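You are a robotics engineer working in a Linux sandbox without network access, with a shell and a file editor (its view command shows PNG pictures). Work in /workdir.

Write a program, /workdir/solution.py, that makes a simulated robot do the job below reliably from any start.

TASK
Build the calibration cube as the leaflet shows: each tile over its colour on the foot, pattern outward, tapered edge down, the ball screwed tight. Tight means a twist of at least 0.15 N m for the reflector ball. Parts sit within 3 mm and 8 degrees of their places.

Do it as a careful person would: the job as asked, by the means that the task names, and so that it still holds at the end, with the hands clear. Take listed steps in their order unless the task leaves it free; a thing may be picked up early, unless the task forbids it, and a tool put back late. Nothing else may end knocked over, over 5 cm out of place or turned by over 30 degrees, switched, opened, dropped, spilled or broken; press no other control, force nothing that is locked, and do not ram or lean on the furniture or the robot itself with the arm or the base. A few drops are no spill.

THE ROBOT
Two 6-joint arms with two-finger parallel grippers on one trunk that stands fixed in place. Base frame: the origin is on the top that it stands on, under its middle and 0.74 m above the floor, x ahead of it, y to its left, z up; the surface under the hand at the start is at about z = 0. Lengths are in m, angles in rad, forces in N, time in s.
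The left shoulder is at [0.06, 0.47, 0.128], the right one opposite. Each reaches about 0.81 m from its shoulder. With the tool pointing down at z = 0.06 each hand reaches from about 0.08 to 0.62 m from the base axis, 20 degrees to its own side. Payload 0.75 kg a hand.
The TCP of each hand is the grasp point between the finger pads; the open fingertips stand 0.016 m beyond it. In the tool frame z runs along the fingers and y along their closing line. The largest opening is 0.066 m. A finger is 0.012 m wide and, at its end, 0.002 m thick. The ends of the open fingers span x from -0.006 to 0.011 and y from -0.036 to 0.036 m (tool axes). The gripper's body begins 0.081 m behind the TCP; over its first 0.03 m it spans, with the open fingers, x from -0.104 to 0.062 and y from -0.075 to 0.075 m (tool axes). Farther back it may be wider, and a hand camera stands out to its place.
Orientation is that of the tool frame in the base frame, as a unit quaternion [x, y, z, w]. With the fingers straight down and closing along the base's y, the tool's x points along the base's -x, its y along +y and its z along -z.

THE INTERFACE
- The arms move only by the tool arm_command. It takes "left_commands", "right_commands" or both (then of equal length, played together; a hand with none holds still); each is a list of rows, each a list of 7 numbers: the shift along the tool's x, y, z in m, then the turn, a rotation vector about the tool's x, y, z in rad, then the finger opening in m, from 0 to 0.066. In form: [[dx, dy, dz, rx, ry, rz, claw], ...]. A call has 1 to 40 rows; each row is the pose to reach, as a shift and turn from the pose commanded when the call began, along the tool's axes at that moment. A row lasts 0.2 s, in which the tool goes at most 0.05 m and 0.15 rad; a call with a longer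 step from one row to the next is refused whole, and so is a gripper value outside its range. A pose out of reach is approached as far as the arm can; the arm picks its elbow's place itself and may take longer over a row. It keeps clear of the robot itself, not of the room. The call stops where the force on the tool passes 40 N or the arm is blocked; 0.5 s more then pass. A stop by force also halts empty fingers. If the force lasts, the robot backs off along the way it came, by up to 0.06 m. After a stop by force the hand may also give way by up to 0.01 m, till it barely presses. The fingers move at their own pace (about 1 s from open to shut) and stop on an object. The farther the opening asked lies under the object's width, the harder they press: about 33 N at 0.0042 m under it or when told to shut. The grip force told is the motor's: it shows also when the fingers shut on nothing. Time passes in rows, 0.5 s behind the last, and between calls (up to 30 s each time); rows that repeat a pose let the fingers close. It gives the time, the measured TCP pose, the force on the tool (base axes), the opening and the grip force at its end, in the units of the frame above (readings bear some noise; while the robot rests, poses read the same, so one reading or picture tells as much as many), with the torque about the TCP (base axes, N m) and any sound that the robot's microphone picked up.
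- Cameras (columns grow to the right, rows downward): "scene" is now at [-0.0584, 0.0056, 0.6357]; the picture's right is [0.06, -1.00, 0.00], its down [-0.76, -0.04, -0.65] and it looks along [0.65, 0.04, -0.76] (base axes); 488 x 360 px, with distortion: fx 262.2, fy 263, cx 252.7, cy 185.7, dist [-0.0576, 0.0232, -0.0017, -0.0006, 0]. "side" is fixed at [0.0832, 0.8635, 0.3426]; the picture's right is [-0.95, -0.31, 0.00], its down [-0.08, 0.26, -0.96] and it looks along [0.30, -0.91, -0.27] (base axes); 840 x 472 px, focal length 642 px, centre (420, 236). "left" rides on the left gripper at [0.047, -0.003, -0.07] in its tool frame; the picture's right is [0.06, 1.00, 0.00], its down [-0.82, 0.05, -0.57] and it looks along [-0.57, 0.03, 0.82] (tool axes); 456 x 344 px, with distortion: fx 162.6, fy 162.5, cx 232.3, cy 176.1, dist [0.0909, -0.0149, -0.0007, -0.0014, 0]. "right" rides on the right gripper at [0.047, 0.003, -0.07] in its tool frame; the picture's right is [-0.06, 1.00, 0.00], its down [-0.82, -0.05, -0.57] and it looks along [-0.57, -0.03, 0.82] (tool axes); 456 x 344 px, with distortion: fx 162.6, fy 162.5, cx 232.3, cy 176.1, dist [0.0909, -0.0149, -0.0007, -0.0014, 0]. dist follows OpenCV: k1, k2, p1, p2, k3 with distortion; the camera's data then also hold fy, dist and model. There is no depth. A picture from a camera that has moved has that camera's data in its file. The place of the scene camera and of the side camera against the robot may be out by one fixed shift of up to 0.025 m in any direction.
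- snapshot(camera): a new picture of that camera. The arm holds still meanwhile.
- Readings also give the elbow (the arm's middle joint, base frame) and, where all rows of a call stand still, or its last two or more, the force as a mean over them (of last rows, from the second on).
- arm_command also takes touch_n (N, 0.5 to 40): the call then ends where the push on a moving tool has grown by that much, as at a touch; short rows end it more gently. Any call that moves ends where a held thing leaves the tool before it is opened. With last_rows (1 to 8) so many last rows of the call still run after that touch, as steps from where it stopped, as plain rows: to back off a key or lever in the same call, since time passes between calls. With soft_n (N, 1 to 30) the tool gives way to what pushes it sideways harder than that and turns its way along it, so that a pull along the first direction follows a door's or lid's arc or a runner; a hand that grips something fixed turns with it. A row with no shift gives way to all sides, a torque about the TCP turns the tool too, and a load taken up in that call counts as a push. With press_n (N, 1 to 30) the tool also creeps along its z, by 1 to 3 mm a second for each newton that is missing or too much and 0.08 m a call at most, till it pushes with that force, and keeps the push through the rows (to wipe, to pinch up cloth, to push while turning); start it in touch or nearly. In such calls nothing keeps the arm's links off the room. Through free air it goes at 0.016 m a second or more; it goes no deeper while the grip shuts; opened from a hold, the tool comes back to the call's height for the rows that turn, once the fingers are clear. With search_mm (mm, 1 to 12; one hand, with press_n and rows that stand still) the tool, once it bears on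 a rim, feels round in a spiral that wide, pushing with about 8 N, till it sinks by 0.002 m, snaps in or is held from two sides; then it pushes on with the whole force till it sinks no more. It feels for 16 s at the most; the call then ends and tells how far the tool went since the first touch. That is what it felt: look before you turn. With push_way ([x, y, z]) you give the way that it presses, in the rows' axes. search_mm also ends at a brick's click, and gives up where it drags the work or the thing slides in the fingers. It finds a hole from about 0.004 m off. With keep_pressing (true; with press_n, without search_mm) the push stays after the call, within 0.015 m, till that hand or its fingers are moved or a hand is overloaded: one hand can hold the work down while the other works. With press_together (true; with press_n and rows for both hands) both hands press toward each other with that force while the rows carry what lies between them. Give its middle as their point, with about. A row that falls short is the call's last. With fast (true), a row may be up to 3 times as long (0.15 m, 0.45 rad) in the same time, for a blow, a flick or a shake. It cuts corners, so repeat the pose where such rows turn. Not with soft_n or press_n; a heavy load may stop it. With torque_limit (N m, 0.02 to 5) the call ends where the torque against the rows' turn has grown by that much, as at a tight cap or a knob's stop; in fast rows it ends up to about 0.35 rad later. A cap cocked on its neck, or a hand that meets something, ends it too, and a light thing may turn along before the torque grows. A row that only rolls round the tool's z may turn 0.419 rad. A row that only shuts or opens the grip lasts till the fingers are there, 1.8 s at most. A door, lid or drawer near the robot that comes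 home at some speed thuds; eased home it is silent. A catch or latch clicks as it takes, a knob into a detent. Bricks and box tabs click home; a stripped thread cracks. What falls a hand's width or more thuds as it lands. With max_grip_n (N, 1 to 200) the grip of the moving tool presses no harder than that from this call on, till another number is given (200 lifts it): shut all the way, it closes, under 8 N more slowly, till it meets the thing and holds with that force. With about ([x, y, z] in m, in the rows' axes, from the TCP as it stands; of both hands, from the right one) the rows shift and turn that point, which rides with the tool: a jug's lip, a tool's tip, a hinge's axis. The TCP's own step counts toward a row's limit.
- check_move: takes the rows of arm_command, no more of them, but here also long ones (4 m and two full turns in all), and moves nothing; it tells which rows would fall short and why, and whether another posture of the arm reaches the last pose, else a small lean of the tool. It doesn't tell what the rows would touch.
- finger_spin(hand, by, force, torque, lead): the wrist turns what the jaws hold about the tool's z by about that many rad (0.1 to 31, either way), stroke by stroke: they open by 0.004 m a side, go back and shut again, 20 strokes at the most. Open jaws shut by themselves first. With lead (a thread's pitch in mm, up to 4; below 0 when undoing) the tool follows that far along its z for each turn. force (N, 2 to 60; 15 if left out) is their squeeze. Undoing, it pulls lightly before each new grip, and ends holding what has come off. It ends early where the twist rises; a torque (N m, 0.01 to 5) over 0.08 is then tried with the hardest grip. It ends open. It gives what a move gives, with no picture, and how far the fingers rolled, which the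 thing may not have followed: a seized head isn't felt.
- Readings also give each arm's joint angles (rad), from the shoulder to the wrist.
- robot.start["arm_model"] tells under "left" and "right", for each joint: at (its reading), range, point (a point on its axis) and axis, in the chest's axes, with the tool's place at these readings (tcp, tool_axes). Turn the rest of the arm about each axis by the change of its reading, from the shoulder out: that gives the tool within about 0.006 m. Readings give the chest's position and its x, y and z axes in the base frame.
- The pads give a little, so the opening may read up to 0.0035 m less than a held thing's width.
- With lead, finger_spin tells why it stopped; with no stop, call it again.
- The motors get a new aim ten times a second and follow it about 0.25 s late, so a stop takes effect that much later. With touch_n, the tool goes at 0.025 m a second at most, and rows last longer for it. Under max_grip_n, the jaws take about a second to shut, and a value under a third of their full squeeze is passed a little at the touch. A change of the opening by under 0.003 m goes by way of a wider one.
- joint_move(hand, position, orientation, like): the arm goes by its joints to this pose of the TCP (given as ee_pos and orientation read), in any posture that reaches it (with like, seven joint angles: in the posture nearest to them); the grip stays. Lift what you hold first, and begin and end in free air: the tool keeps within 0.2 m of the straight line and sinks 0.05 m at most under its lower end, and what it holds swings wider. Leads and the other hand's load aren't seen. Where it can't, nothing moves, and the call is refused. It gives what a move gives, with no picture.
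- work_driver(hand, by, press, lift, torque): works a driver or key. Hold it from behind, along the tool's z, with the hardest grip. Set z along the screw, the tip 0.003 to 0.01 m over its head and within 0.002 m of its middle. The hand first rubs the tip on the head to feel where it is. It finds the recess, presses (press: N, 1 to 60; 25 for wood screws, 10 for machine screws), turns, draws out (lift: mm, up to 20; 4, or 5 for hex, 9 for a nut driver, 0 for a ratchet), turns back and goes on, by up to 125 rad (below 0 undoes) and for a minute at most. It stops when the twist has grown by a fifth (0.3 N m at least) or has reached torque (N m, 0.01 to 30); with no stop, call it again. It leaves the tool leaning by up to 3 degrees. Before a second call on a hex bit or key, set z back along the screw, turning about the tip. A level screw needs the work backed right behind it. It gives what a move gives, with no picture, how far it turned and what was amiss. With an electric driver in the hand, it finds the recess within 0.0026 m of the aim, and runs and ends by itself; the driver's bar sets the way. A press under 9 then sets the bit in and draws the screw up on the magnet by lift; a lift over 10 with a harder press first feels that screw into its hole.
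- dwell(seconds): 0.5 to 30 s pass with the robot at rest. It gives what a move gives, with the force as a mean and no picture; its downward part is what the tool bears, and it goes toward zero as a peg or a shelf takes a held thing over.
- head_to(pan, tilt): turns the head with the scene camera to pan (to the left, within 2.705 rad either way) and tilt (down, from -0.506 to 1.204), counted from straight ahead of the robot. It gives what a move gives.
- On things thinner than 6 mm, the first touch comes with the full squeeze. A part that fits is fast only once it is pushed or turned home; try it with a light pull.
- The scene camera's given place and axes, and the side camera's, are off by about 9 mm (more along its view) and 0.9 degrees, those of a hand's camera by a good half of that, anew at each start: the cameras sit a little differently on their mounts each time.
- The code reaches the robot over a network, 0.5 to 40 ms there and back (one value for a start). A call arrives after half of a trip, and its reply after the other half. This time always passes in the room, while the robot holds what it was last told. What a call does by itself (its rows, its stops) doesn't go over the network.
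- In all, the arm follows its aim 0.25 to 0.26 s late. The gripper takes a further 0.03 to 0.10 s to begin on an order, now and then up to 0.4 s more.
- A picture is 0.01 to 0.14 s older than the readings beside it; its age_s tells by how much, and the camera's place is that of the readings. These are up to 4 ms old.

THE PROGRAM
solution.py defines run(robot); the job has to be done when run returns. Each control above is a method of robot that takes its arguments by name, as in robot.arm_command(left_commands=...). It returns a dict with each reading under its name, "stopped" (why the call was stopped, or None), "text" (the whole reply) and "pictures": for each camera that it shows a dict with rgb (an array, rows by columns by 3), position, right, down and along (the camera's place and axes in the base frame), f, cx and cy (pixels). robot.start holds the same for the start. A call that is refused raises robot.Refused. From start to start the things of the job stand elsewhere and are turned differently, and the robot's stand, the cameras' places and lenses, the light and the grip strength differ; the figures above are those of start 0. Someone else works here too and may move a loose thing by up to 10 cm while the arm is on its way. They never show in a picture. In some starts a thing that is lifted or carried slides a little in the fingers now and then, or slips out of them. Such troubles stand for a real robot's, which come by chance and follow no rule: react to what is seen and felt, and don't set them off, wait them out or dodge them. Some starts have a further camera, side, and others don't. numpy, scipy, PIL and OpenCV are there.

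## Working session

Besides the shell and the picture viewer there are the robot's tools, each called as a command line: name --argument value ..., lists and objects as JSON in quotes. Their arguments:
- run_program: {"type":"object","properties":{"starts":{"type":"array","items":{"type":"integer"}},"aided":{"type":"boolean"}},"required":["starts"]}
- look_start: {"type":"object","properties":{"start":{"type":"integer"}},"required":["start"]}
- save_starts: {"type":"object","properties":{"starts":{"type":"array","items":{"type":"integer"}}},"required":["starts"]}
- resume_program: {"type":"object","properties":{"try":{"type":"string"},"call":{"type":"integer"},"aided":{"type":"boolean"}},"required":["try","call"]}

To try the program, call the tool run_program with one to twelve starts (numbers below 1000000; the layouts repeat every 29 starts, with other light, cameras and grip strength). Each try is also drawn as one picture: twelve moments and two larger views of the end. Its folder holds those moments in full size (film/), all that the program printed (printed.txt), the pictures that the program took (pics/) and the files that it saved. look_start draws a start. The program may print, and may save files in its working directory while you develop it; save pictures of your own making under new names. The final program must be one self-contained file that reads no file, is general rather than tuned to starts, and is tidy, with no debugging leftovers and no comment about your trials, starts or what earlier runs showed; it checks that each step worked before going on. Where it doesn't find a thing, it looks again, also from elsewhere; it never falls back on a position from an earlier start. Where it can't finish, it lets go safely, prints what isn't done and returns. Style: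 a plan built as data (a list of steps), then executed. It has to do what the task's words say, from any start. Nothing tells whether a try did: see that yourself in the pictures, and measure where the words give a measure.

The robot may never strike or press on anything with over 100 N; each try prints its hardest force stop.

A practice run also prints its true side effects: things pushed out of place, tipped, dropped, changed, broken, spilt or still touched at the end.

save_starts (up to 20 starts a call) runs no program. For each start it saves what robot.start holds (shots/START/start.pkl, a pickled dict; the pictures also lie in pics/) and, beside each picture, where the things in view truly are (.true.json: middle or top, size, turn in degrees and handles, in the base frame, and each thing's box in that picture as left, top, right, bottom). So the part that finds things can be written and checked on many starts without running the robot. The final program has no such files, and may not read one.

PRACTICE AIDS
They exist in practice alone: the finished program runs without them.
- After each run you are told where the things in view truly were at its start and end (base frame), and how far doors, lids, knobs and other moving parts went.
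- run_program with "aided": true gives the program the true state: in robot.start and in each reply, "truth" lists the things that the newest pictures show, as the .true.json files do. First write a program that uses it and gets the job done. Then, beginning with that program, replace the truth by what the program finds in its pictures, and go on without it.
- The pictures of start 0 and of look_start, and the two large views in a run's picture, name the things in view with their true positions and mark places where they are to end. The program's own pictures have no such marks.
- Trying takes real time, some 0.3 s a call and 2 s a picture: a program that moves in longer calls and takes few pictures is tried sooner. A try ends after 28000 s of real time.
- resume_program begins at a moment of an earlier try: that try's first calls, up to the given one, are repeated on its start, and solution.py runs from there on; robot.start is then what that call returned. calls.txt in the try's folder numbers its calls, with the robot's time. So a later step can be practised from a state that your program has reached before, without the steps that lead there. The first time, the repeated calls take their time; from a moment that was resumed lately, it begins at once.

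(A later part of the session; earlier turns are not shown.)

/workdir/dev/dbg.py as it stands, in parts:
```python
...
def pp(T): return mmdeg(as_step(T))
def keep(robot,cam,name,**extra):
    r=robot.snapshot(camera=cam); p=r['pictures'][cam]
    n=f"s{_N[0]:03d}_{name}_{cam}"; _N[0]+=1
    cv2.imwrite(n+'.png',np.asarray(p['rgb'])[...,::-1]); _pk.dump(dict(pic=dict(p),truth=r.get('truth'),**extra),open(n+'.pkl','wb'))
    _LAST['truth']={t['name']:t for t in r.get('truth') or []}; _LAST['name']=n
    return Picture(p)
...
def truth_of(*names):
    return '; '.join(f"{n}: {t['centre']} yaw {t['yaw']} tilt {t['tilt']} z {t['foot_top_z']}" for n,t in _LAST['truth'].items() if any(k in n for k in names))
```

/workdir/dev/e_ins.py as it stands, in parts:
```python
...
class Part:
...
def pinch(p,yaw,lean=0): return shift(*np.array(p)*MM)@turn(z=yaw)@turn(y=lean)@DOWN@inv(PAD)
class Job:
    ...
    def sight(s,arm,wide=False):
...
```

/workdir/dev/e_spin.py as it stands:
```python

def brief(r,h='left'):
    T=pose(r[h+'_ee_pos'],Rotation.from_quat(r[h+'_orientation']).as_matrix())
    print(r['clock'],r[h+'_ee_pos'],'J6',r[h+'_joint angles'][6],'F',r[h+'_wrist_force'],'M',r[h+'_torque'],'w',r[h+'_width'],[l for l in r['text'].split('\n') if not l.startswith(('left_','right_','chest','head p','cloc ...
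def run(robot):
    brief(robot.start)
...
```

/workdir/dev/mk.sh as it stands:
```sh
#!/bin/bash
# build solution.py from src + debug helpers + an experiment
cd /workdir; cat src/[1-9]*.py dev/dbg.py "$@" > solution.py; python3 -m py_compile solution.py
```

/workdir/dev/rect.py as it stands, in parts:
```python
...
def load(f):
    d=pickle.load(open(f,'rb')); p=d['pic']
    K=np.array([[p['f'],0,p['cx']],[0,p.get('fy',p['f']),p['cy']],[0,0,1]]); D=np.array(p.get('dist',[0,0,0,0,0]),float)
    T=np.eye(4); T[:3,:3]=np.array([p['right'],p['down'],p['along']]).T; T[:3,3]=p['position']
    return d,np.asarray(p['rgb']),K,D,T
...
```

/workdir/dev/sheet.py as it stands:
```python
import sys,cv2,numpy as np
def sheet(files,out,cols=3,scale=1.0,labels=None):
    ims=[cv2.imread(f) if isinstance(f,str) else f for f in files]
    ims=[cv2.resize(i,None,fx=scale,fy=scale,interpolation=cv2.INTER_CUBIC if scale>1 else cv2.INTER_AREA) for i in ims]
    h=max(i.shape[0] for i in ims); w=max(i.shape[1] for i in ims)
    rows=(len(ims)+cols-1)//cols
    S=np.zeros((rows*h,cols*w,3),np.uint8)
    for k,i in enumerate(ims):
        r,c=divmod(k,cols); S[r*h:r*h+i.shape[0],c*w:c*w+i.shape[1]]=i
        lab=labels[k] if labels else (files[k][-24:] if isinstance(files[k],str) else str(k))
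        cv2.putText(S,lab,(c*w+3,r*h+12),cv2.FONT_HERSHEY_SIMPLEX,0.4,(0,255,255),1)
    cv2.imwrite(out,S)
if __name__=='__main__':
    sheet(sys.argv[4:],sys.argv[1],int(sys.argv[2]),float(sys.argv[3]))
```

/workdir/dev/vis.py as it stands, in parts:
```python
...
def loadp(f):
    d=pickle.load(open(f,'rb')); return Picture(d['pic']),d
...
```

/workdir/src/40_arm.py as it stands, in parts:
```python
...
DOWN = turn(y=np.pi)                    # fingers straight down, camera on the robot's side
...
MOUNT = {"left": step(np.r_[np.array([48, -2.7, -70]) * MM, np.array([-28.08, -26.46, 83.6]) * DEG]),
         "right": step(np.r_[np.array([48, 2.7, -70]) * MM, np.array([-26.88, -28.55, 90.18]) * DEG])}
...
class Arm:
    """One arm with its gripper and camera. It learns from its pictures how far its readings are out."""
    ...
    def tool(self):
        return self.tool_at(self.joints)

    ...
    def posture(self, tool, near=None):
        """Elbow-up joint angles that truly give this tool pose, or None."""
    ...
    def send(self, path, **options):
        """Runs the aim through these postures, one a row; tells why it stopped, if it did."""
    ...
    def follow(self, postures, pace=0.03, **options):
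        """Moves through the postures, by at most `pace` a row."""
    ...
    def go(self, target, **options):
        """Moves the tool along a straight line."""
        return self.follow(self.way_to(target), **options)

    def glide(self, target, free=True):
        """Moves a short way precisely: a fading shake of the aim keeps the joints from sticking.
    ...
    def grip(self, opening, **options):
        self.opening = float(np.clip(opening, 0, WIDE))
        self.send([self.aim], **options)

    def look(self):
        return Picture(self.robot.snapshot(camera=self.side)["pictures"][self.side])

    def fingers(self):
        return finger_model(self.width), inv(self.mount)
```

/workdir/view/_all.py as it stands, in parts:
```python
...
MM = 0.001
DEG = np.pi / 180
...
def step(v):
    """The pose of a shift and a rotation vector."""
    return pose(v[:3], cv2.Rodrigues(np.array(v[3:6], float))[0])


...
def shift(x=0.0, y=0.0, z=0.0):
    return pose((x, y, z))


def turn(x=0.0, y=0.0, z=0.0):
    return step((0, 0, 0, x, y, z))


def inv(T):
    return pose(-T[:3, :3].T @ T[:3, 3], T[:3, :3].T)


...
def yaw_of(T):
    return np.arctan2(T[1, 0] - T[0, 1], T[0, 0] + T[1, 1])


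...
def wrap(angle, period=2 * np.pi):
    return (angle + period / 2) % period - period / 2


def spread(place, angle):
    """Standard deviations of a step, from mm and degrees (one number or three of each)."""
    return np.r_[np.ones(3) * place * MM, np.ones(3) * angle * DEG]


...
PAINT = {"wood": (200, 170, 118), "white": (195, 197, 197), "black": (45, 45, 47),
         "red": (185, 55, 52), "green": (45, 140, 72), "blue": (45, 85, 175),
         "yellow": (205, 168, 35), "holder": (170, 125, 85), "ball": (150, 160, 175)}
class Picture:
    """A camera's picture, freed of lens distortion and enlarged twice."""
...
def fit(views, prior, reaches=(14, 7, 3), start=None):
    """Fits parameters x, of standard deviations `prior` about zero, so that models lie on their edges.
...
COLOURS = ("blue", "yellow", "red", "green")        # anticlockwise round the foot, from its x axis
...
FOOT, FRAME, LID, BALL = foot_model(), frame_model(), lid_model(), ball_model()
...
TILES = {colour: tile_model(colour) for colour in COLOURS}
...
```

resume_program --try "runs/014_start2" --call 198 --aided true

```text
start 2: the program ran to its end; ended at 516 s after 4 calls; force stops 0; side effects: none; picture: runs/015_start2/film.png
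truly, at the start (base frame, m): cube frame middle [0.203, 0.13, 0.028], turned -122.0 degrees; red marker tile middle [0.211, -0.316, 0.031], turned -71.0 degrees; green marker tile middle [0.168, -0.191, 0.031], turned -71.0 degrees; blue marker tile middle [0.232, -0.379, 0.031], turned -71.0 degrees; yellow marker tile middle [0.19, -0.254, 0.031], turned -71.0 degrees; cube lid middle [0.308, 0.211, 0.009], turned -124.0 degrees; reflector ball middle [0.063, 0.215, 0.019], turned -106.0 degrees; calibration cube leaflet middle [0.489, -0.147, 0.133], turned -90.0 degrees; target foot middle [0.238, -0.022, 0.069], turned -90.0 degrees; tile holder middle [0.2, -0.285, 0.009], turned -71.0 degrees
truly, at the end (base frame, m): cube frame middle [0.239, -0.023, 0.088], turned 180.0 degrees; red marker tile middle [0.213, -0.022, 0.091], turned -90.0 degrees; green marker tile middle [0.238, -0.048, 0.091], turned 0.0 degrees; blue marker tile middle [0.263, -0.022, 0.091], turned 90.0 degrees; yellow marker tile middle [0.239, 0.003, 0.091], turned 180.0 degrees; cube lid middle [0.238, -0.022, 0.122], turned 180.0 degrees; reflector ball middle [0.238, -0.022, 0.156], turned 35.0 degrees; target foot middle [0.238, -0.022, 0.069], turned -90.0 degrees; calibration cube leaflet middle [0.489, -0.147, 0.133], turned -90.0 degrees; tile holder middle [0.194, -0.288, 0.009], turned -72.0 degrees
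['stopped', 'text', 'clock', 'left_ee_pos', 'left_orientation', 'left_wrist_force', 'left_torque', 'left_width', 'left_gripper_force', 'left_joint angles', 'left_elbow', 'right_ee_pos', 'right_orientation', 'right_wrist_force', 'right_torque', 'right_width', 'right_gripper_force', 'right_joint angles', 'right_elbow', 'chest position', 'chest axes', 'head pan, tilt', 'taken', 'truth', 'pictures', 'arm_model']
475.3 [0.2329, -0.0277, 0.1591] J6 -0.34 F [-1.2, 2.6, 2.6] M [-0.13, -0.01, 0.03] w 0.0201 ['taken']
512.0 [0.231, -0.0243, 0.1942] J6 -1.534 F [-1.7, 3.4, -3.6] M [-0.1, -0.09, 0.0] w 0.066 ['stopped: the force on the tool changed by as much as was asked; the commanded pose is now the measured one', 'fingers rolled: 2.269', 'strokes: 2']
cube lid: [0.238, -0.022, 0.122] yaw 180.0 tilt 0 z [0.112, 0.131]; reflector ball: [0.238, -0.022, 0.156] yaw 35.0 tilt 0 z [0.137, 0.175]; target foot: [0.238, -0.022, 0.069] yaw -90.0 tilt 0 z [0.0, 0.139]
515.6 [0.2318, -0.0251, 0.1918] J6 -1.534 F [4.1, -9.3, 2.2] M [0.12, 0.03, -0.01] w 0.0 ['fingers rolled: 0.0', 'strokes: 0', 'stopped: the jaws are shut, and hold nothing']
cube lid: [0.238, -0.022, 0.122] yaw 180.0 tilt 0 z [0.112, 0.131]; reflector ball: [0.238, -0.022, 0.156] yaw 35.0 tilt 0 z [0.137, 0.175]; target foot: [0.238, -0.022, 0.069] yaw -90.0 tilt 0 z [0.0, 0.139]
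```

```bash
cd /workdir; python3 - <<'EOF'
s=open('dev/e_spin.py').read()
s=s[:s.index("def run")]+'''def run(robot):
    brief(robot.start)
    def cmd(rows,**k):
        r=robot.arm_command(left_commands=[list(map(float,x)) for x in rows],**k); brief(r); return r
    def roll(a,w,dz=0,**k):
        n=int(abs(a)/0.3)+1; return cmd([[0,0,dz*i/n,0,0,a*i/n,w] for i in range(1,n+1)],**k)
    def tell(): keep(robot,'left','spin'); print('   ',truth_of('ball','foot'))
    roll(3.0,0); tell()
    for k in range(9):
        cmd([[0,0,0,0,0,0,.032]]); roll(-5,.032); cmd([[0,0,0,0,0,0,0]]); r=roll(5,0,0.0008,torque_limit=0.2); tell()
        if r['stopped']: break
'''
open('dev/e_spin.py','w').write(s)
EOF
dev/mk.sh dev/e_spin.py
```

```text
(no output)
```

resume_program --try "runs/014_start2" --call 198 --aided true

```text
start 2: the program ran to its end; ended at 579 s after 47 calls; force stops 0; side effects: mc ball is still touched; picture: runs/016_start2/film.png
truly, at the start (base frame, m): cube frame middle [0.203, 0.13, 0.028], turned -122.0 degrees; red marker tile middle [0.211, -0.316, 0.031], turned -71.0 degrees; green marker tile middle [0.168, -0.191, 0.031], turned -71.0 degrees; blue marker tile middle [0.232, -0.379, 0.031], turned -71.0 degrees; yellow marker tile middle [0.19, -0.254, 0.031], turned -71.0 degrees; cube lid middle [0.308, 0.211, 0.009], turned -124.0 degrees; reflector ball middle [0.063, 0.215, 0.019], turned -106.0 degrees; calibration cube leaflet middle [0.489, -0.147, 0.133], turned -90.0 degrees; target foot middle [0.238, -0.022, 0.069], turned -90.0 degrees; tile holder middle [0.2, -0.285, 0.009], turned -71.0 degrees
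truly, at the end (base frame, m): cube frame middle [0.243, -0.035, 0.088], turned 159.0 degrees; red marker tile middle [0.219, -0.026, 0.091], turned -111.0 degrees; blue marker tile middle [0.266, -0.044, 0.091], turned 69.0 degrees; yellow marker tile middle [0.252, -0.011, 0.091], turned 159.0 degrees; cube lid middle [0.243, -0.035, 0.122], turned 159.0 degrees; reflector ball middle [0.243, -0.035, 0.151], turned 15.0 degrees; target foot middle [0.243, -0.035, 0.069], turned -111.0 degrees; calibration cube leaflet middle [0.489, -0.147, 0.133], turned -90.0 degrees; tile holder middle [0.194, -0.288, 0.009], turned -72.0 degrees
[]
527.6 [0.215, -0.0367, 0.1563] J6 1.916 F [-1.9, -9.1, 4.7] M [0.1, -0.13, -0.19] w 0.0328 []
529.0 [0.2131, -0.0376, 0.1563] J6 1.925 F [-3.2, -8.2, 2.0] M [0.04, -0.09, -0.1] w 0.0 []
533.7 [0.2529, -0.0212, 0.1552] J6 -3.044 F [4.9, 0.7, 3.4] M [0.11, 0.14, 0.02] w 0.0 []
    reflector ball: [0.242, -0.035, 0.153] yaw 171.0 tilt 0 z [0.134, 0.172]; target foot: [0.242, -0.035, 0.069] yaw -110.0 tilt 0 z [0.0, 0.139]
534.9 [0.2674, -0.0151, 0.1555] J6 -3.051 F [7.6, 5.2, 2.9] M [-0.14, 0.11, 0.09] w 0.0301 []
538.9 [0.2143, -0.0367, 0.1562] J6 1.916 F [-3.2, 0.5, -1.0] M [0.0, -0.05, -0.16] w 0.033 []
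540.0 [0.211, -0.038, 0.1561] J6 1.93 F [-2.8, -5.8, 4.3] M [-0.03, -0.09, -0.06] w 0.0 []
544.7 [0.2533, -0.0206, 0.1544] J6 -3.046 F [5.4, 2.2, 2.1] M [0.09, 0.17, 0.09] w 0.0 []
    reflector ball: [0.242, -0.035, 0.153] yaw -33.0 tilt 0 z [0.134, 0.172]; target foot: [0.242, -0.035, 0.069] yaw -110.0 tilt 0 z [0.0, 0.139]
545.9 [0.2677, -0.0151, 0.1549] J6 -3.051 F [7.1, 6.3, 1.4] M [-0.13, 0.02, 0.04] w 0.0301 []
549.9 [0.2165, -0.0376, 0.1544] J6 1.913 F [-0.5, -12.0, 5.6] M [0.14, -0.07, -0.19] w 0.0332 []
551.0 [0.2101, -0.0377, 0.1531] J6 1.929 F [-2.6, -6.7, 2.6] M [0.01, -0.06, -0.06] w 0.0 []
556.1 [0.2543, -0.0205, 0.1537] J6 -3.047 F [6.5, -0.6, 4.5] M [0.1, 0.09, 0.03] w 0.0 []
    reflector ball: [0.243, -0.035, 0.152] yaw 97.0 tilt 0 z [0.133, 0.171]; target foot: [0.243, -0.035, 0.069] yaw -111.0 tilt 0 z [0.0, 0.139]
557.3 [0.2686, -0.0144, 0.1542] J6 -3.053 F [6.8, 7.6, 1.5] M [-0.12, 0.1, 0.04] w 0.0301 []
561.4 [0.2149, -0.0376, 0.154] J6 1.915 F [-1.5, -5.9, 3.1] M [0.0, -0.17, -0.16] w 0.0333 []
562.5 [0.2115, -0.0366, 0.1546] J6 1.934 F [-3.2, -5.9, 6.9] M [0.15, -0.08, -0.11] w 0.0 []
567.6 [0.2543, -0.0213, 0.153] J6 -3.04 F [4.4, 7.4, -1.7] M [-0.04, 0.08, 0.09] w 0.0 []
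    reflector ball: [0.243, -0.035, 0.152] yaw -134.0 tilt 0 z [0.132, 0.171]; target foot: [0.243, -0.035, 0.069] yaw -111.0 tilt 0 z [0.0, 0.139]
568.8 [0.2691, -0.015, 0.1532] J6 -3.053 F [7.8, 4.3, 2.8] M [-0.14, 0.15, 0.03] w 0.0299 []
572.8 [0.2158, -0.0377, 0.1524] J6 1.915 F [-0.6, -6.6, 2.0] M [-0.05, -0.07, -0.17] w 0.0335 []
573.9 [0.2117, -0.0371, 0.1531] J6 1.934 F [-4.5, 0.7, 0.9] M [-0.02, -0.15, -0.08] w 0.0 []
578.6 [0.2546, -0.0203, 0.1517] J6 -3.044 F [4.0, 7.9, -0.9] M [-0.03, 0.13, 0.08] w 0.0 []
    reflector ball: [0.243, -0.035, 0.151] yaw 15.0 tilt 0 z [0.132, 0.17]; target foot: [0.243, -0.035, 0.069] yaw -111.0 tilt 0 z [0.0, 0.139]
```

```bash
cd /workdir; cut -c1-220 runs/016_start2/printed.txt | head -24; grep -c . runs/016_start2/printed.txt; python3 -c "
import pickle
s=pickle.load(open('shots/2/start.pkl','rb')); print(s['arm_model']['left']['range']); print(s['text'][-700:])"
```

```text
475.3 [0.2329, -0.0277, 0.159] J6 -0.34 F [-0.2, 2.0, 2.0] M [-0.11, 0.02, 0.0] w 0.0201 ['taken']
478.1 [0.2324, -0.026, 0.1587] J6 -3.056 F [-3.4, 9.6, 2.0] M [-0.19, 0.17, 0.03] w 0.0201 ['left hand out of reach, approached as far as the arm can: row 11 (row 11: joint 6 at its end (1 is at the shoulder); short by 0
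    reflector ball: [0.238, -0.024, 0.156] yaw 9.0 tilt 1 z [0.137, 0.176]; target foot: [0.238, -0.023, 0.07] yaw -90.0 tilt 0 z [0.0, 0.139]
479.1 [0.232, -0.027, 0.1585] J6 -3.058 F [-2.1, 5.8, -1.2] M [0.13, 0.1, -0.02] w 0.0321 []
483.0 [0.231, -0.0287, 0.1566] J6 1.934 F [0.6, -0.6, 1.4] M [0.14, 0.07, -0.03] w 0.0321 []
484.2 [0.2304, -0.0284, 0.1566] J6 1.939 F [-1.1, 1.3, 2.8] M [0.05, 0.07, 0.02] w 0.0197 []
488.1 [0.2388, -0.0289, 0.1561] J6 -3.049 F [1.8, 0.2, -0.3] M [-0.47, 0.11, 0.02] w 0.0196 []
    reflector ball: [0.242, -0.022, 0.155] yaw 83.0 tilt 0 z [0.136, 0.174]; target foot: [0.243, -0.022, 0.069] yaw -90.0 tilt 0 z [0.0, 0.139]
489.3 [0.2336, -0.0294, 0.1533] J6 -3.061 F [2.1, -4.2, 1.5] M [-0.09, -0.02, 0.0] w 0.0318 []
493.2 [0.2313, -0.0286, 0.1563] J6 1.934 F [-2.0, 5.8, -1.5] M [-0.03, -0.05, -0.01] w 0.0316 []
494.4 [0.2323, -0.03, 0.1565] J6 1.941 F [1.5, -3.3, 1.9] M [0.09, 0.05, -0.06] w 0.0196 []
498.7 [0.2438, -0.0283, 0.1553] J6 -3.053 F [6.1, -7.6, 0.5] M [-0.08, 0.3, -0.02] w 0.019 []
    reflector ball: [0.246, -0.018, 0.154] yaw -167.0 tilt 0 z [0.135, 0.174]; target foot: [0.246, -0.018, 0.069] yaw -87.0 tilt 0 z [0.0, 0.139]
499.7 [0.2373, -0.0283, 0.1548] J6 -3.06 F [1.1, -1.7, 0.4] M [-0.09, -0.07, 0.02] w 0.0325 []
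503.6 [0.2314, -0.0284, 0.1533] J6 1.936 F [-0.9, 1.1, -0.7] M [-0.01, -0.03, 0.02] w 0.0321 []
504.8 [0.2322, -0.0296, 0.1534] J6 1.934 F [1.2, -2.6, 0.4] M [0.12, 0.11, -0.06] w 0.0189 []
511.2 [0.2348, -0.0337, 0.1593] J6 -3.051 F [6.9, -15.6, 10.3] M [0.33, 0.23, 0.02] w 0.0185 []
    reflector ball: [0.235, -0.02, 0.161] yaw 36.0 tilt 6 z [0.14, 0.182]; target foot: [0.236, -0.029, 0.077] yaw -112.0 tilt 6 z [-0.001, 0.155]
512.2 [0.2295, -0.031, 0.1572] J6 -3.053 F [0.9, -1.5, 1.2] M [-0.1, 0.01, 0.01] w 0.0326 []
516.1 [0.2134, -0.0373, 0.1569] J6 1.916 F [-3.7, -5.9, 3.3] M [0.0, -0.11, -0.2] w 0.0337 []
517.3 [0.2127, -0.0379, 0.1575] J6 1.923 F [-4.7, -4.8, 1.4] M [-0.05, -0.15, -0.09] w 0.0 []
522.4 [0.2522, -0.0206, 0.1558] J6 -3.04 F [4.6, 6.5, 1.2] M [0.05, 0.16, 0.07] w 0.0 []
    reflector ball: [0.241, -0.035, 0.154] yaw 38.0 tilt 0 z [0.135, 0.173]; target foot: [0.241, -0.035, 0.069] yaw -110.0 tilt 0 z [0.0, 0.139]
523.6 [0.2673, -0.0156, 0.1563] J6 -3.051 F [10.2, -0.8, 7.8] M [-0.03, 0.2, 0.04] w 0.0301 []
48
[[-3.05433, 3.05433], [-1.81514, 1.22173], [0.0, 0.0], [0.03491, 3.10669], [-3.05433, 3.05433], [-1.8326, 2.19911], [-3.05433, 3.05433]]
12]
left_orientation: [0.003, 1.0, 0.007, -0.004]
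left_wrist_force: [0.2, 0.3, 0.4]
left_torque: [-0.03, -0.04, 0.0]
left_width: 0.066
left_gripper_force: 0.1
left_joint angles: [1.073, 0.457, 0.0, 0.773, 0.002, 1.929, 1.068]
left_elbow: [0.149, 0.3069, 0.371]
right_ee_pos: [0.3164, -0.1558, 0.2167]
right_orientation: [-0.003, 1.0, -0.005, -0.005]
right_wrist_force: [0.1, -0.1, 0.1]
right_torque: [0.04, 0.01, 0.0]
right_width: 0.066
right_gripper_force: 0.0
right_joint angles: [0.887, 0.166, 0.0, 1.396, 0.002, 1.593, 0.878]
right_elbow: [0.129, -0.3861, 0.4138]
chest position: [-0.0, 0.0001, 0.128]
chest axes: [[1.0, 0.0, 0.0], [0.0, 1.0, 0.0], [0.0, 0.0, 1.0]]
head pan, tilt: [-0.34, 1.058]
```

```bash
cd /workdir; python3 - <<'EOF'
s=open('dev/e_ins.py').read()
s=s[:s.index("def run")]+'''def run(robot):
    J=Job.__new__(Job); J.robot=robot; L=Arm(robot,'left'); L.mount=MOUNT['left']@step(np.r_[np.array([1.29,-1.47,4.29])*MM,np.array([-.08,.11,-.27])*DEG])
    J.foot=shift(0.238,-0.022,0); J.frame=Part('frame',FRAME,shift(z=.06),J.foot@shift(z=.06))
    J.built=[J.frame,Part('lid',LID,shift(z=.052))]+[Part(c,TILES[c],turn(z=k*np.pi/2)@shift(.025,0,.006)) for k,c in enumerate(COLOURS)]
    p=Part('ball',BALL,shift(z=.071)); G=pinch((0,0,7),0)@shift(x=0.003); p.hold=inv(G); L.held=p; L.opening=0
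    J.sight(L,True); J.sight(L); L.aim=L.posture(shift(z=-.004)@L.tool,L.joints)
    print('ball',pp(inv(J.foot)@L.tool@p.hold),pp(p.hold))
    ball=L.tool@p.hold; L.grip(0.034); L.held=None; G=pinch((0,0,6.5),0)@shift(x=0.001)
    yaw0=yaw_of(ball); h=ball[2,3]
    def at(a,h): return J.foot@shift(z=h)@turn(z=yaw0+a)@G
    def arc(a,b,h0,h1,**k):
        path=[L.aim]; n=int(abs(b-a)/.1)+1
        for u in np.arange(1,n+1)/n: path.append(L.posture(at(a+(b-a)*u,h0+(h1-h0)*min(1,u*4)),path[-1]))
        return L.send(path[1:],**k)
    def say(t): r=L.reply; print('  ',t,r['stopped'] or '','F',r['left_wrist_force'],'Mz',r['left_torque'][2],'w',r['left_width'],r['left_gripper_force'],'z',round(L.tool[2,3]*1000,1),'lag6',round((L.aim[5]-L.joints[5])*1000),[l for l in r['text'].split('\\n') if 'heard' in l])
    arc(0,1.2,h,h); tight=0
    for k in range(24):
        L.glide(at(1.2,h)); L.grip(0,max_grip_n=16); say('shut')
        st=arc(1.2,-1.2,h,h-.008,torque_limit=0.25); say('turn'); a=yaw_of(L.tool@inv(G))-yaw0; a=wrap(a)
        L.go(at(a,h)); L.grip(0.034); arc(a,1.2,h,h)
        if k%3==0 or st:
            pic=L.look()
            def views(x):
                C=inv(L.tool@step(x[:6])@L.mount)@J.foot
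                return [(pic,[(FOOT,C),(BALL,C@shift(z=h+x[6]))]+[(q.model,C@shift(z=.06)@(q.seat if q is not J.frame else np.eye(4))) for q in J.built]+[L.fingers()],2)]
            r=fit(views,np.r_[spread(3,1),2*MM]); h+=r.x[6]; J.foot=L.tool@inv(L.tool@step(r.x[:6]))@J.foot; J.foot=shift(*J.foot[:2,3],0)@turn(z=yaw_of(J.foot)); print(k,'h',h*1000,truth_of('ball','foot'))
        else: h-=.00038
        if st:
            tight+=1
            if tight==3: break
    L.go(shift(z=.04)@L.tool)
'''
open('dev/e_spin.py','w').write(s)
EOF
dev/mk.sh dev/e_spin.py
```

```text
(no output)
```

resume_program --try "runs/014_start2" --call 198 --aided true

```text
start 2: the program ran to its end; ended at 922 s after 160 calls; force stops 0; side effects: none; picture: runs/017_start2/film.png
truly, at the start (base frame, m): cube frame middle [0.203, 0.13, 0.028], turned -122.0 degrees; red marker tile middle [0.211, -0.316, 0.031], turned -71.0 degrees; green marker tile middle [0.168, -0.191, 0.031], turned -71.0 degrees; blue marker tile middle [0.232, -0.379, 0.031], turned -71.0 degrees; yellow marker tile middle [0.19, -0.254, 0.031], turned -71.0 degrees; cube lid middle [0.308, 0.211, 0.009], turned -124.0 degrees; reflector ball middle [0.063, 0.215, 0.019], turned -106.0 degrees; calibration cube leaflet middle [0.489, -0.147, 0.133], turned -90.0 degrees; target foot middle [0.238, -0.022, 0.069], turned -90.0 degrees; tile holder middle [0.2, -0.285, 0.009], turned -71.0 degrees
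truly, at the end (base frame, m): cube frame middle [0.251, -0.001, 0.088], turned -161.0 degrees; red marker tile middle [0.228, -0.009, 0.091], turned -71.0 degrees; yellow marker tile middle [0.243, 0.023, 0.091], turned -161.0 degrees; cube lid middle [0.251, -0.001, 0.122], turned -161.0 degrees; reflector ball middle [0.251, 0.0, 0.15], turned 82.0 degrees; target foot middle [0.251, 0.0, 0.069], turned -70.0 degrees; calibration cube leaflet middle [0.489, -0.147, 0.133], turned -90.0 degrees; tile holder middle [0.194, -0.288, 0.009], turned -72.0 degrees
 one F [0.7, -0.3, -1.1] Mz -0.15 w 0.0202 14.1 z 150.6 lag6 0 []
   fit s008_look_left ['238/240', '69/73'] [ 0.39 -0.03  0.54 -0.03 -0.18  0.01] 0.3s
16 h 131.8107560117214 reflector ball: [0.241, -0.018, 0.15] yaw 137.0 tilt 0 z [0.131, 0.169]; target foot: [0.241, -0.018, 0.069] yaw -86.0 tilt 0 z [0.0, 0.139]
   shut  F [-1.7, 6.2, 0.1] Mz 0.0 w 0.0206 14.1 z 152.2 lag6 -3 []
   turn  F [0.9, -3.9, 6.9] Mz 0.2 w 0.0202 12.9 z 147.9 lag6 -31 []
   shut  F [-2.9, 8.6, 0.5] Mz 0.03 w 0.0207 14.3 z 153.6 lag6 -1 []
   turn  F [-2.5, 0.4, 5.5] Mz 0.09 w 0.0197 13.4 z 147.8 lag6 -14 []
   fit s009_look_left ['241/244', '65/72'] [ 1.84 -3.21  0.42  0.03 -0.13  2.64] 0.2s
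18 h 131.78973996163077 reflector ball: [0.243, -0.015, 0.15] yaw 81.0 tilt 0 z [0.131, 0.169]; target foot: [0.243, -0.015, 0.069] yaw -84.0 tilt 0 z [0.0, 0.139]
   shut  F [-1.5, 1.9, 0.1] Mz 0.0 w 0.0206 13.8 z 147.8 lag6 4 []
   turn stopped in row 22 (left hand): the torque grew by the amount asked; the commanded pose is now the measured one F [-1.0, 3.6, -0.4] Mz -0.12 w 0.0204 14.0 z 148.1 lag6 0 []
   fit s010_look_left ['236/238', '61/72'] [ 1.15 -1.94  0.64  0.03 -0.17  1.81] 0.2s
19 h 131.72134086873277 reflector ball: [0.244, -0.013, 0.15] yaw 71.0 tilt 0 z [0.131, 0.169]; target foot: [0.244, -0.013, 0.069] yaw -82.0 tilt 0 z [0.0, 0.139]
   shut  F [0.3, -2.1, -0.2] Mz 0.01 w 0.0206 13.8 z 146.4 lag6 -4 []
   turn  F [0.8, 0.9, 0.3] Mz 0.08 w 0.0202 13.7 z 145.9 lag6 -10 []
   shut  F [-0.9, 5.0, 0.4] Mz 0.02 w 0.0207 14.2 z 156.2 lag6 -3 []
   turn  F [-0.8, -1.8, 9.1] Mz 0.23 w 0.0201 12.4 z 149.9 lag6 -21 []
   fit s011_look_left ['238/240', '53/68'] [ 3.37 -5.68  0.81  0.04 -0.16  4.73] 0.3s
21 h 131.7918885931694 reflector ball: [0.248, -0.008, 0.15] yaw 76.0 tilt 0 z [0.131, 0.169]; target foot: [0.248, -0.008, 0.069] yaw -77.0 tilt 0 z [0.0, 0.139]
   shut  F [0.6, -2.7, -0.4] Mz -0.02 w 0.0206 14.3 z 147.4 lag6 -1 []
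   turn  F [2.4, -5.1, -0.3] Mz 0.02 w 0.0202 13.3 z 145.7 lag6 -14 []
   shut  F [-1.2, 4.1, -1.0] Mz -0.02 w 0.0207 13.9 z 154.8 lag6 1 []
   turn stopped in row 16 (left hand): the torque grew by the amount asked; the commanded pose is now the measured one F [2.2, -1.8, 0.1] Mz -0.15 w 0.0206 13.3 z 152.6 lag6 0 []
   fit s012_look_left ['63/238', '5/70'] [ 0.3   0.23 -1.22  1.16  0.02  2.18] 0.2s
23 h 132.12148210450573 reflector ball: [0.251, 0.0, 0.15] yaw 82.0 tilt 0 z [0.131, 0.169]; target foot: [0.251, 0.0, 0.069] yaw -70.0 tilt 0 z [0.0, 0.139]
```

```bash
cd /workdir; cut -c1-200 runs/017_start2/printed.txt | head -70
```

```text
   fit s000_ball_left ['219/223', '53/68', '71/71'] [ 3.86  5.33 -0.48 -1.32  2.05 -0.07] [ 1.03 -0.1   0.01  0.03 -0.4   0.14] [ 0.3  -0.13  0.36 -0.27  0.15  0.03] 0.7s
   fit s001_ball_left ['222/225', '55/68', '73/73'] [ 0.2   0.36  0.09  0.13 -0.07  0.04] [-0.07 -0.06 -0.    0.15 -0.23  0.14] [ 0.22  0.06  0.04 -0.1   0.02  0.01] 0.6s
ball [  0.49  -0.04 138.32  -0.87  -1.41 -89.87] [  1.89  -0.2   20.98  -0.44 179.36   0.28]
   shut  F [-0.9, 1.9, 0.4] Mz -0.03 w 0.0206 13.9 z 158.3 lag6 0 []
   turn  F [0.7, -4.3, 10.3] Mz 0.06 w 0.0206 13.6 z 157.7 lag6 -8 []
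   fit s002_look_left ['229/231', '73/73'] [-0.52 -0.74  0.39  0.   -0.21 -0.  ] 0.2s
0 h 137.43486186638893 reflector ball: [0.238, -0.022, 0.156] yaw 18.0 tilt 0 z [0.137, 0.175]; target foot: [0.238, -0.022, 0.069] yaw -90.0 tilt 0 z [0.0, 0.139]
   shut  F [0.8, -4.6, -0.1] Mz 0.0 w 0.0202 13.6 z 152.8 lag6 1 []
   turn  F [3.2, -8.4, 2.1] Mz 0.02 w 0.0202 13.8 z 152.4 lag6 -4 []
   shut  F [-1.0, 1.7, -0.9] Mz 0.02 w 0.0207 14.4 z 161.6 lag6 1 []
   turn  F [-0.1, -0.4, 13.6] Mz 0.01 w 0.0207 13.8 z 160.7 lag6 -3 []
   shut  F [-1.3, 4.0, 1.1] Mz -0.01 w 0.0206 13.6 z 157.9 lag6 -1 []
   turn  F [-0.6, 1.8, 8.5] Mz 0.04 w 0.0207 13.8 z 156.8 lag6 -2 []
   fit s003_look_left ['229/231', '70/71'] [ 0.15 -1.61  0.44 -0.04 -0.17  0.99] 0.3s
3 h 136.34113104442577 reflector ball: [0.238, -0.02, 0.155] yaw -38.0 tilt 0 z [0.136, 0.174]; target foot: [0.238, -0.02, 0.069] yaw -89.0 tilt 0 z [0.0, 0.139]
   shut  F [0.9, -1.2, -0.2] Mz 0.02 w 0.0202 14.3 z 152.6 lag6 0 []
   turn  F [3.8, -7.2, 6.7] Mz 0.04 w 0.0202 14.0 z 152.3 lag6 -12 []
   shut  F [2.3, 0.7, 4.5] Mz -0.05 w 0.0207 13.7 z 160.5 lag6 4 []
   turn  F [-0.7, 4.0, 11.6] Mz 0.08 w 0.0207 14.0 z 159.2 lag6 -8 []
   shut  F [1.1, -1.4, 0.5] Mz 0.0 w 0.0202 14.2 z 155.4 lag6 -1 []
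   turn  F [1.6, -1.8, 10.4] Mz 0.04 w 0.0202 14.3 z 154.9 lag6 -14 []
   fit s004_look_left ['233/235', '71/73'] [ 1.65 -3.17  0.33  0.03 -0.12  2.37] 0.2s
6 h 135.1155535466511 reflector ball: [0.241, -0.018, 0.154] yaw -110.0 tilt 0 z [0.134, 0.173]; target foot: [0.241, -0.018, 0.069] yaw -87.0 tilt 0 z [0.0, 0.139]
   shut  F [-1.5, 2.5, -1.0] Mz -0.01 w 0.0206 13.9 z 153.3 lag6 -1 []
   turn  F [3.7, -6.1, 8.8] Mz 0.01 w 0.0206 14.1 z 152.8 lag6 -4 []
   shut  F [1.0, -4.6, 0.1] Mz 0.02 w 0.0204 13.8 z 156.2 lag6 -1 []
   turn  F [1.8, -3.1, 12.7] Mz 0.03 w 0.0206 14.5 z 155.3 lag6 -8 []
   shut  F [0.2, -1.7, -0.1] Mz 0.03 w 0.0206 13.9 z 155.7 lag6 -1 []
   turn  F [1.6, -4.7, 10.8] Mz 0.03 w 0.0207 14.4 z 154.6 lag6 -10 []
   fit s005_look_left ['233/235', '70/71'] [ 0.15 -0.07  0.39  0.08 -0.25 -0.01] 0.2s
9 h 133.994498487259 reflector ball: [0.241, -0.018, 0.152] yaw -156.0 tilt 0 z [0.133, 0.171]; target foot: [0.241, -0.018, 0.069] yaw -87.0 tilt 0 z [0.0, 0.139]
   shut  F [3.0, -8.4, 6.9] Mz -0.01 w 0.0202 14.2 z 154.5 lag6 -1 []
   turn  F [3.2, -5.2, 9.5] Mz 0.01 w 0.0202 14.5 z 153.7 lag6 -8 []
   shut  F [0.3, -2.1, 2.8] Mz -0.01 w 0.0207 14.4 z 155.6 lag6 0 []
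   turn  F [-0.8, 4.1, 3.6] Mz 0.02 w 0.0207 14.0 z 154.7 lag6 -9 []
   shut  F [-1.0, 0.7, -0.4] Mz -0.02 w 0.0202 14.1 z 152.9 lag6 -1 []
   turn  F [0.7, -0.6, 8.1] Mz 0.03 w 0.0202 14.5 z 152.2 lag6 -10 []
   fit s006_look_left ['234/237', '69/73'] [ 0.98  0.13  0.04 -0.09 -0.25  0.07] 0.2s
12 h 132.8441258118286 reflector ball: [0.241, -0.018, 0.151] yaw 163.0 tilt 0 z [0.132, 0.17]; target foot: [0.241, -0.018, 0.069] yaw -87.0 tilt 0 z [0.0, 0.139]
   shut  F [0.4, -2.6, 1.4] Mz 0.0 w 0.0206 13.9 z 154.2 lag6 0 []
   turn  F [-1.1, 3.0, 4.0] Mz 0.04 w 0.0207 14.0 z 153.3 lag6 -7 []
   shut  F [1.3, -4.3, 0.5] Mz -0.03 w 0.0202 14.6 z 151.2 lag6 -1 []
   turn  F [1.2, -2.6, 10.6] Mz 0.01 w 0.0202 14.7 z 150.6 lag6 -6 []
   shut  F [-0.9, 5.5, 0.5] Mz 0.01 w 0.0207 13.6 z 155.1 lag6 0 []
   turn  F [1.7, -3.9, 11.3] Mz 0.11 w 0.0207 14.4 z 150.5 lag6 -19 []
   fit s007_look_left ['240/243', '70/73'] [ 0.82 -0.34  0.33 -0.02 -0.23  0.1 ] 0.2s
15 h 131.8595741493213 reflector ball: [0.241, -0.018, 0.15] yaw 144.0 tilt 0 z [0.131, 0.169]; target foot: [0.241, -0.018, 0.069] yaw -86.0 tilt 0 z [0.0, 0.139]
   shut  F [1.2, -3.5, -0.4] Mz -0.06 w 0.0202 14.0 z 150.5 lag6 0 []
   turn stopped in row 4 (left hand): the torque grew by the amount asked; the commanded pose is now the measured one F [0.7, -0.3, -1.1] Mz -0.15 w 0.0202 14.1 z 150.6 lag6 0 []
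   fit s008_look_left ['238/240', '69/73'] [ 0.39 -0.03  0.54 -0.03 -0.18  0.01] 0.3s
16 h 131.8107560117214 reflector ball: [0.241, -0.018, 0.15] yaw 137.0 tilt 0 z [0.131, 0.169]; target foot: [0.241, -0.018, 0.069] yaw -86.0 tilt 0 z [0.0, 0.139]
   shut  F [-1.7, 6.2, 0.1] Mz 0.0 w 0.0206 14.1 z 152.2 lag6 -3 []
   turn  F [0.9, -3.9, 6.9] Mz 0.2 w 0.0202 12.9 z 147.9 lag6 -31 []
   shut  F [-2.9, 8.6, 0.5] Mz 0.03 w 0.0207 14.3 z 153.6 lag6 -1 []
   turn  F [-2.5, 0.4, 5.5] Mz 0.09 w 0.0197 13.4 z 147.8 lag6 -14 []
   fit s009_look_left ['241/244', '65/72'] [ 1.84 -3.21  0.42  0.03 -0.13  2.64] 0.2s
18 h 131.78973996163077 reflector ball: [0.243, -0.015, 0.15] yaw 81.0 tilt 0 z [0.131, 0.169]; target foot: [0.243, -0.015, 0.069] yaw -84.0 tilt 0 z [0.0, 0.139]
   shut  F [-1.5, 1.9, 0.1] Mz 0.0 w 0.0206 13.8 z 147.8 lag6 4 []
   turn stopped in row 22 (left hand): the torque grew by the amount asked; the commanded pose is now the measured one F [-1.0, 3.6, -0.4] Mz -0.12 w 0.0204 14.0 z 148.1 lag6 0 []
   fit s010_look_left ['236/238', '61/72'] [ 1.15 -1.94  0.64  0.03 -0.17  1.81] 0.2s
19 h 131.72134086873277 reflector ball: [0.244, -0.013, 0.15] yaw 71.0 tilt 0 z [0.131, 0.169]; target foot: [0.244, -0.013, 0.069] yaw -82.0 tilt 0 z [0.0, 0.139]
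   shut  F [0.3, -2.1, -0.2] Mz 0.01 w 0.0206 13.8 z 146.4 lag6 -4 []
   turn  F [0.8, 0.9, 0.3] Mz 0.08 w 0.0202 13.7 z 145.9 lag6 -10 []
   shut  F [-0.9, 5.0, 0.4] Mz 0.02 w 0.0207 14.2 z 156.2 lag6 -3 []
   turn  F [-0.8, -1.8, 9.1] Mz 0.23 w 0.0201 12.4 z 149.9 lag6 -21 []
   fit s011_look_left ['238/240', '53/68'] [ 3.37 -5.68  0.81  0.04 -0.16  4.73] 0.3s
21 h 131.7918885931694 reflector ball: [0.248, -0.008, 0.15] yaw 76.0 tilt 0 z [0.131, 0.169]; target foot: [0.248, -0.008, 0.069] yaw -77.0 tilt 0 z [0.0, 0.139]
   shut  F [0.6, -2.7, -0.4] Mz -0.02 w 0.0206 14.3 z 147.4 lag6 -1 []
   turn  F [2.4, -5.1, -0.3] Mz 0.02 w 0.0202 13.3 z 145.7 lag6 -14 []
   shut  F [-1.2, 4.1, -1.0] Mz -0.02 w 0.0207 13.9 z 154.8 lag6 1 []
```

```bash
cd /workdir; cat > src/25_search.py <<'EOF'


# ---------------------------------------------------------------- searching a whole picture

def paints_of(picture):
    """For each paint, the pixels that have it; light and colour cast are judged from the table's wood."""
    rgb = picture.rgb + 6
    red, green, blue = rgb.transpose(2, 0, 1)
    wooden = picture.valid & (red > 70) & (green < red) & (green > 0.7 * red) & (blue < 0.85 * green) & (blue > 0.45 * green)
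    if wooden.any():
        rgb = rgb * (np.array(PAINT["wood"]) / np.median(rgb[wooden], axis=0)).astype(np.float32)
    mix = np.array([[1, -1, 0], [0, -1, 1], [0.17, 0.17, 0.17]], np.float32).T
    tones = np.log(rgb) @ mix
    samples = [*PAINT.items(), ("wood", (130, 110, 78)), ("black", (20, 20, 21)), ("black", (62, 58, 54))]
    distances = [((tones - np.log(np.array(colour, np.float32) + 6) @ mix) ** 2).sum(2) for _, colour in samples]
    nearest = np.array([list(PAINT).index(name) for name, _ in samples])[np.argmin(distances, axis=0)]
    return {name: nearest == k for k, name in enumerate(PAINT)}
EOF
cat > dev/t_paint.py <<'EOF'
from vis import *
ims=[]
def show(pic):
    m=paints_of(pic); im=np.zeros(pic.rgb.shape,np.uint8)
    for k,v in m.items(): im[v]=PAINT[k] if k!='ball' else (255,0,255)
    ims.extend([pic.rgb[...,::-1].astype(np.uint8),im[...,::-1].copy()])
for s in (1,5,9,14):
    show(Picture(pickle.load(open(f'shots/{s}/start.pkl','rb'))['pictures']['scene']))
for n in ('072','020'): show(loadp(glob.glob(f'runs/014_start2/s{n}*.pkl')[0])[0])
sheet(ims,'view/a.png',4,0.5)
EOF
cd /workdir; PYTHONPATH=dev python3 dev/t_paint.py
```

```text
Traceback (most recent call last):
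  File "/workdir/dev/t_paint.py", line 1, in <module>
    from vis import *
  File "/workdir/dev/vis.py", line 3, in <module>
    exec(compile(_src,'/workdir/view/_all.py','exec'),globals()); open('/workdir/view/_all.py','w').write(_src)
    ~~~~^^^^^^^^^^^^^^^^^^^^^^^^^^^^^^^^^^^^^^^^^^^^^^^^^^^^^^^^
  File "/workdir/view/_all.py", line 3, in <module>
    import cv2
ModuleNotFoundError: No module named 'cv2'
```

View /workdir/view/a.png

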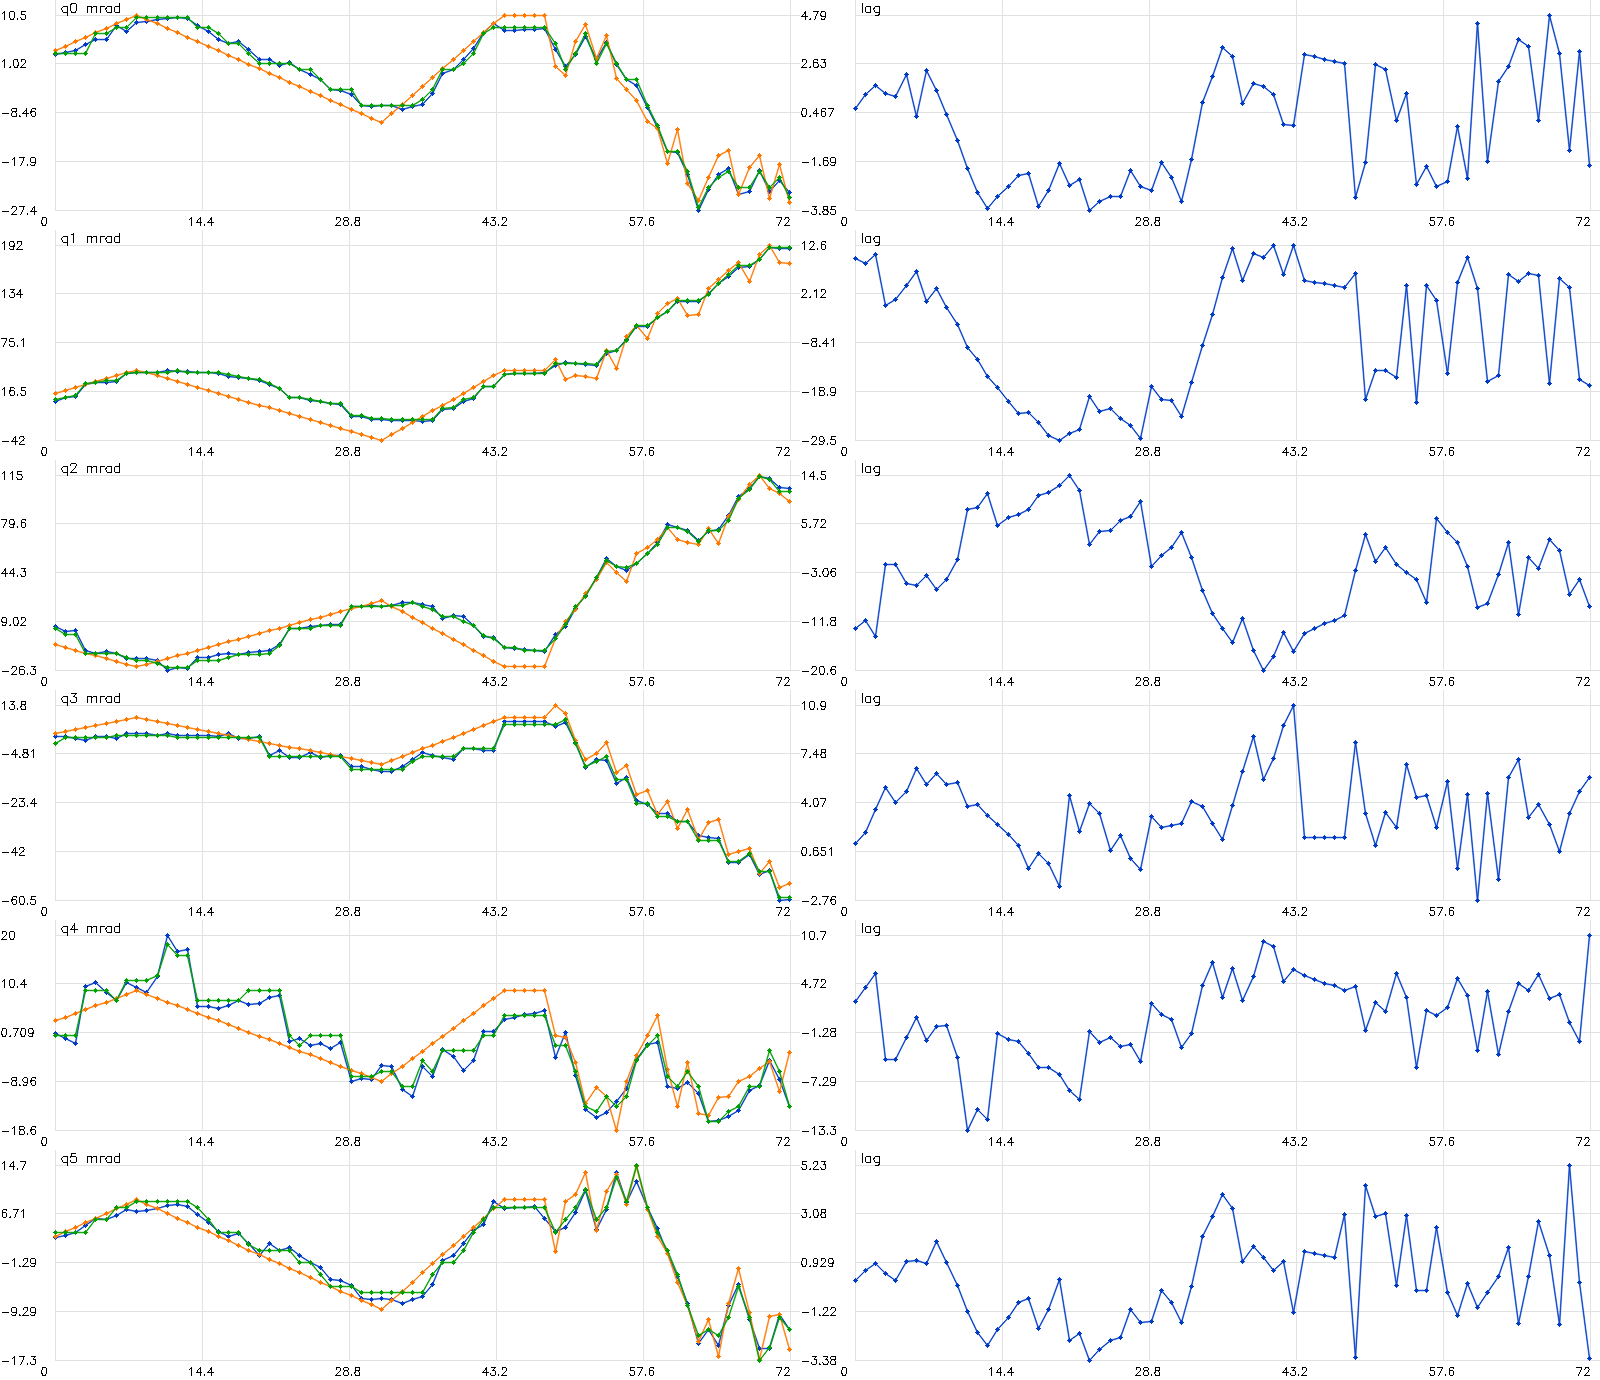

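```bash
cd /workdir; python3 dev/t_paint.py; cat > dev/e_park.py <<'EOF'

def run(robot):
    arms=[Arm(robot,'left'),Arm(robot,'right')]
    for A in arms:
        s=np.sign(A.shoulder[1]); q=A.posture(shift(0.33,0.52*s,0.24)@DOWN); print(q, A.shoulder, A.axes, A.points)
        A.follow([q])
    robot.head_to(pan=0,tilt=1.05); keep(robot,'scene','survey')
    for A in arms: A.look()
EOF
dev/mk.sh dev/e_park.py
```

```text
(no output)
```

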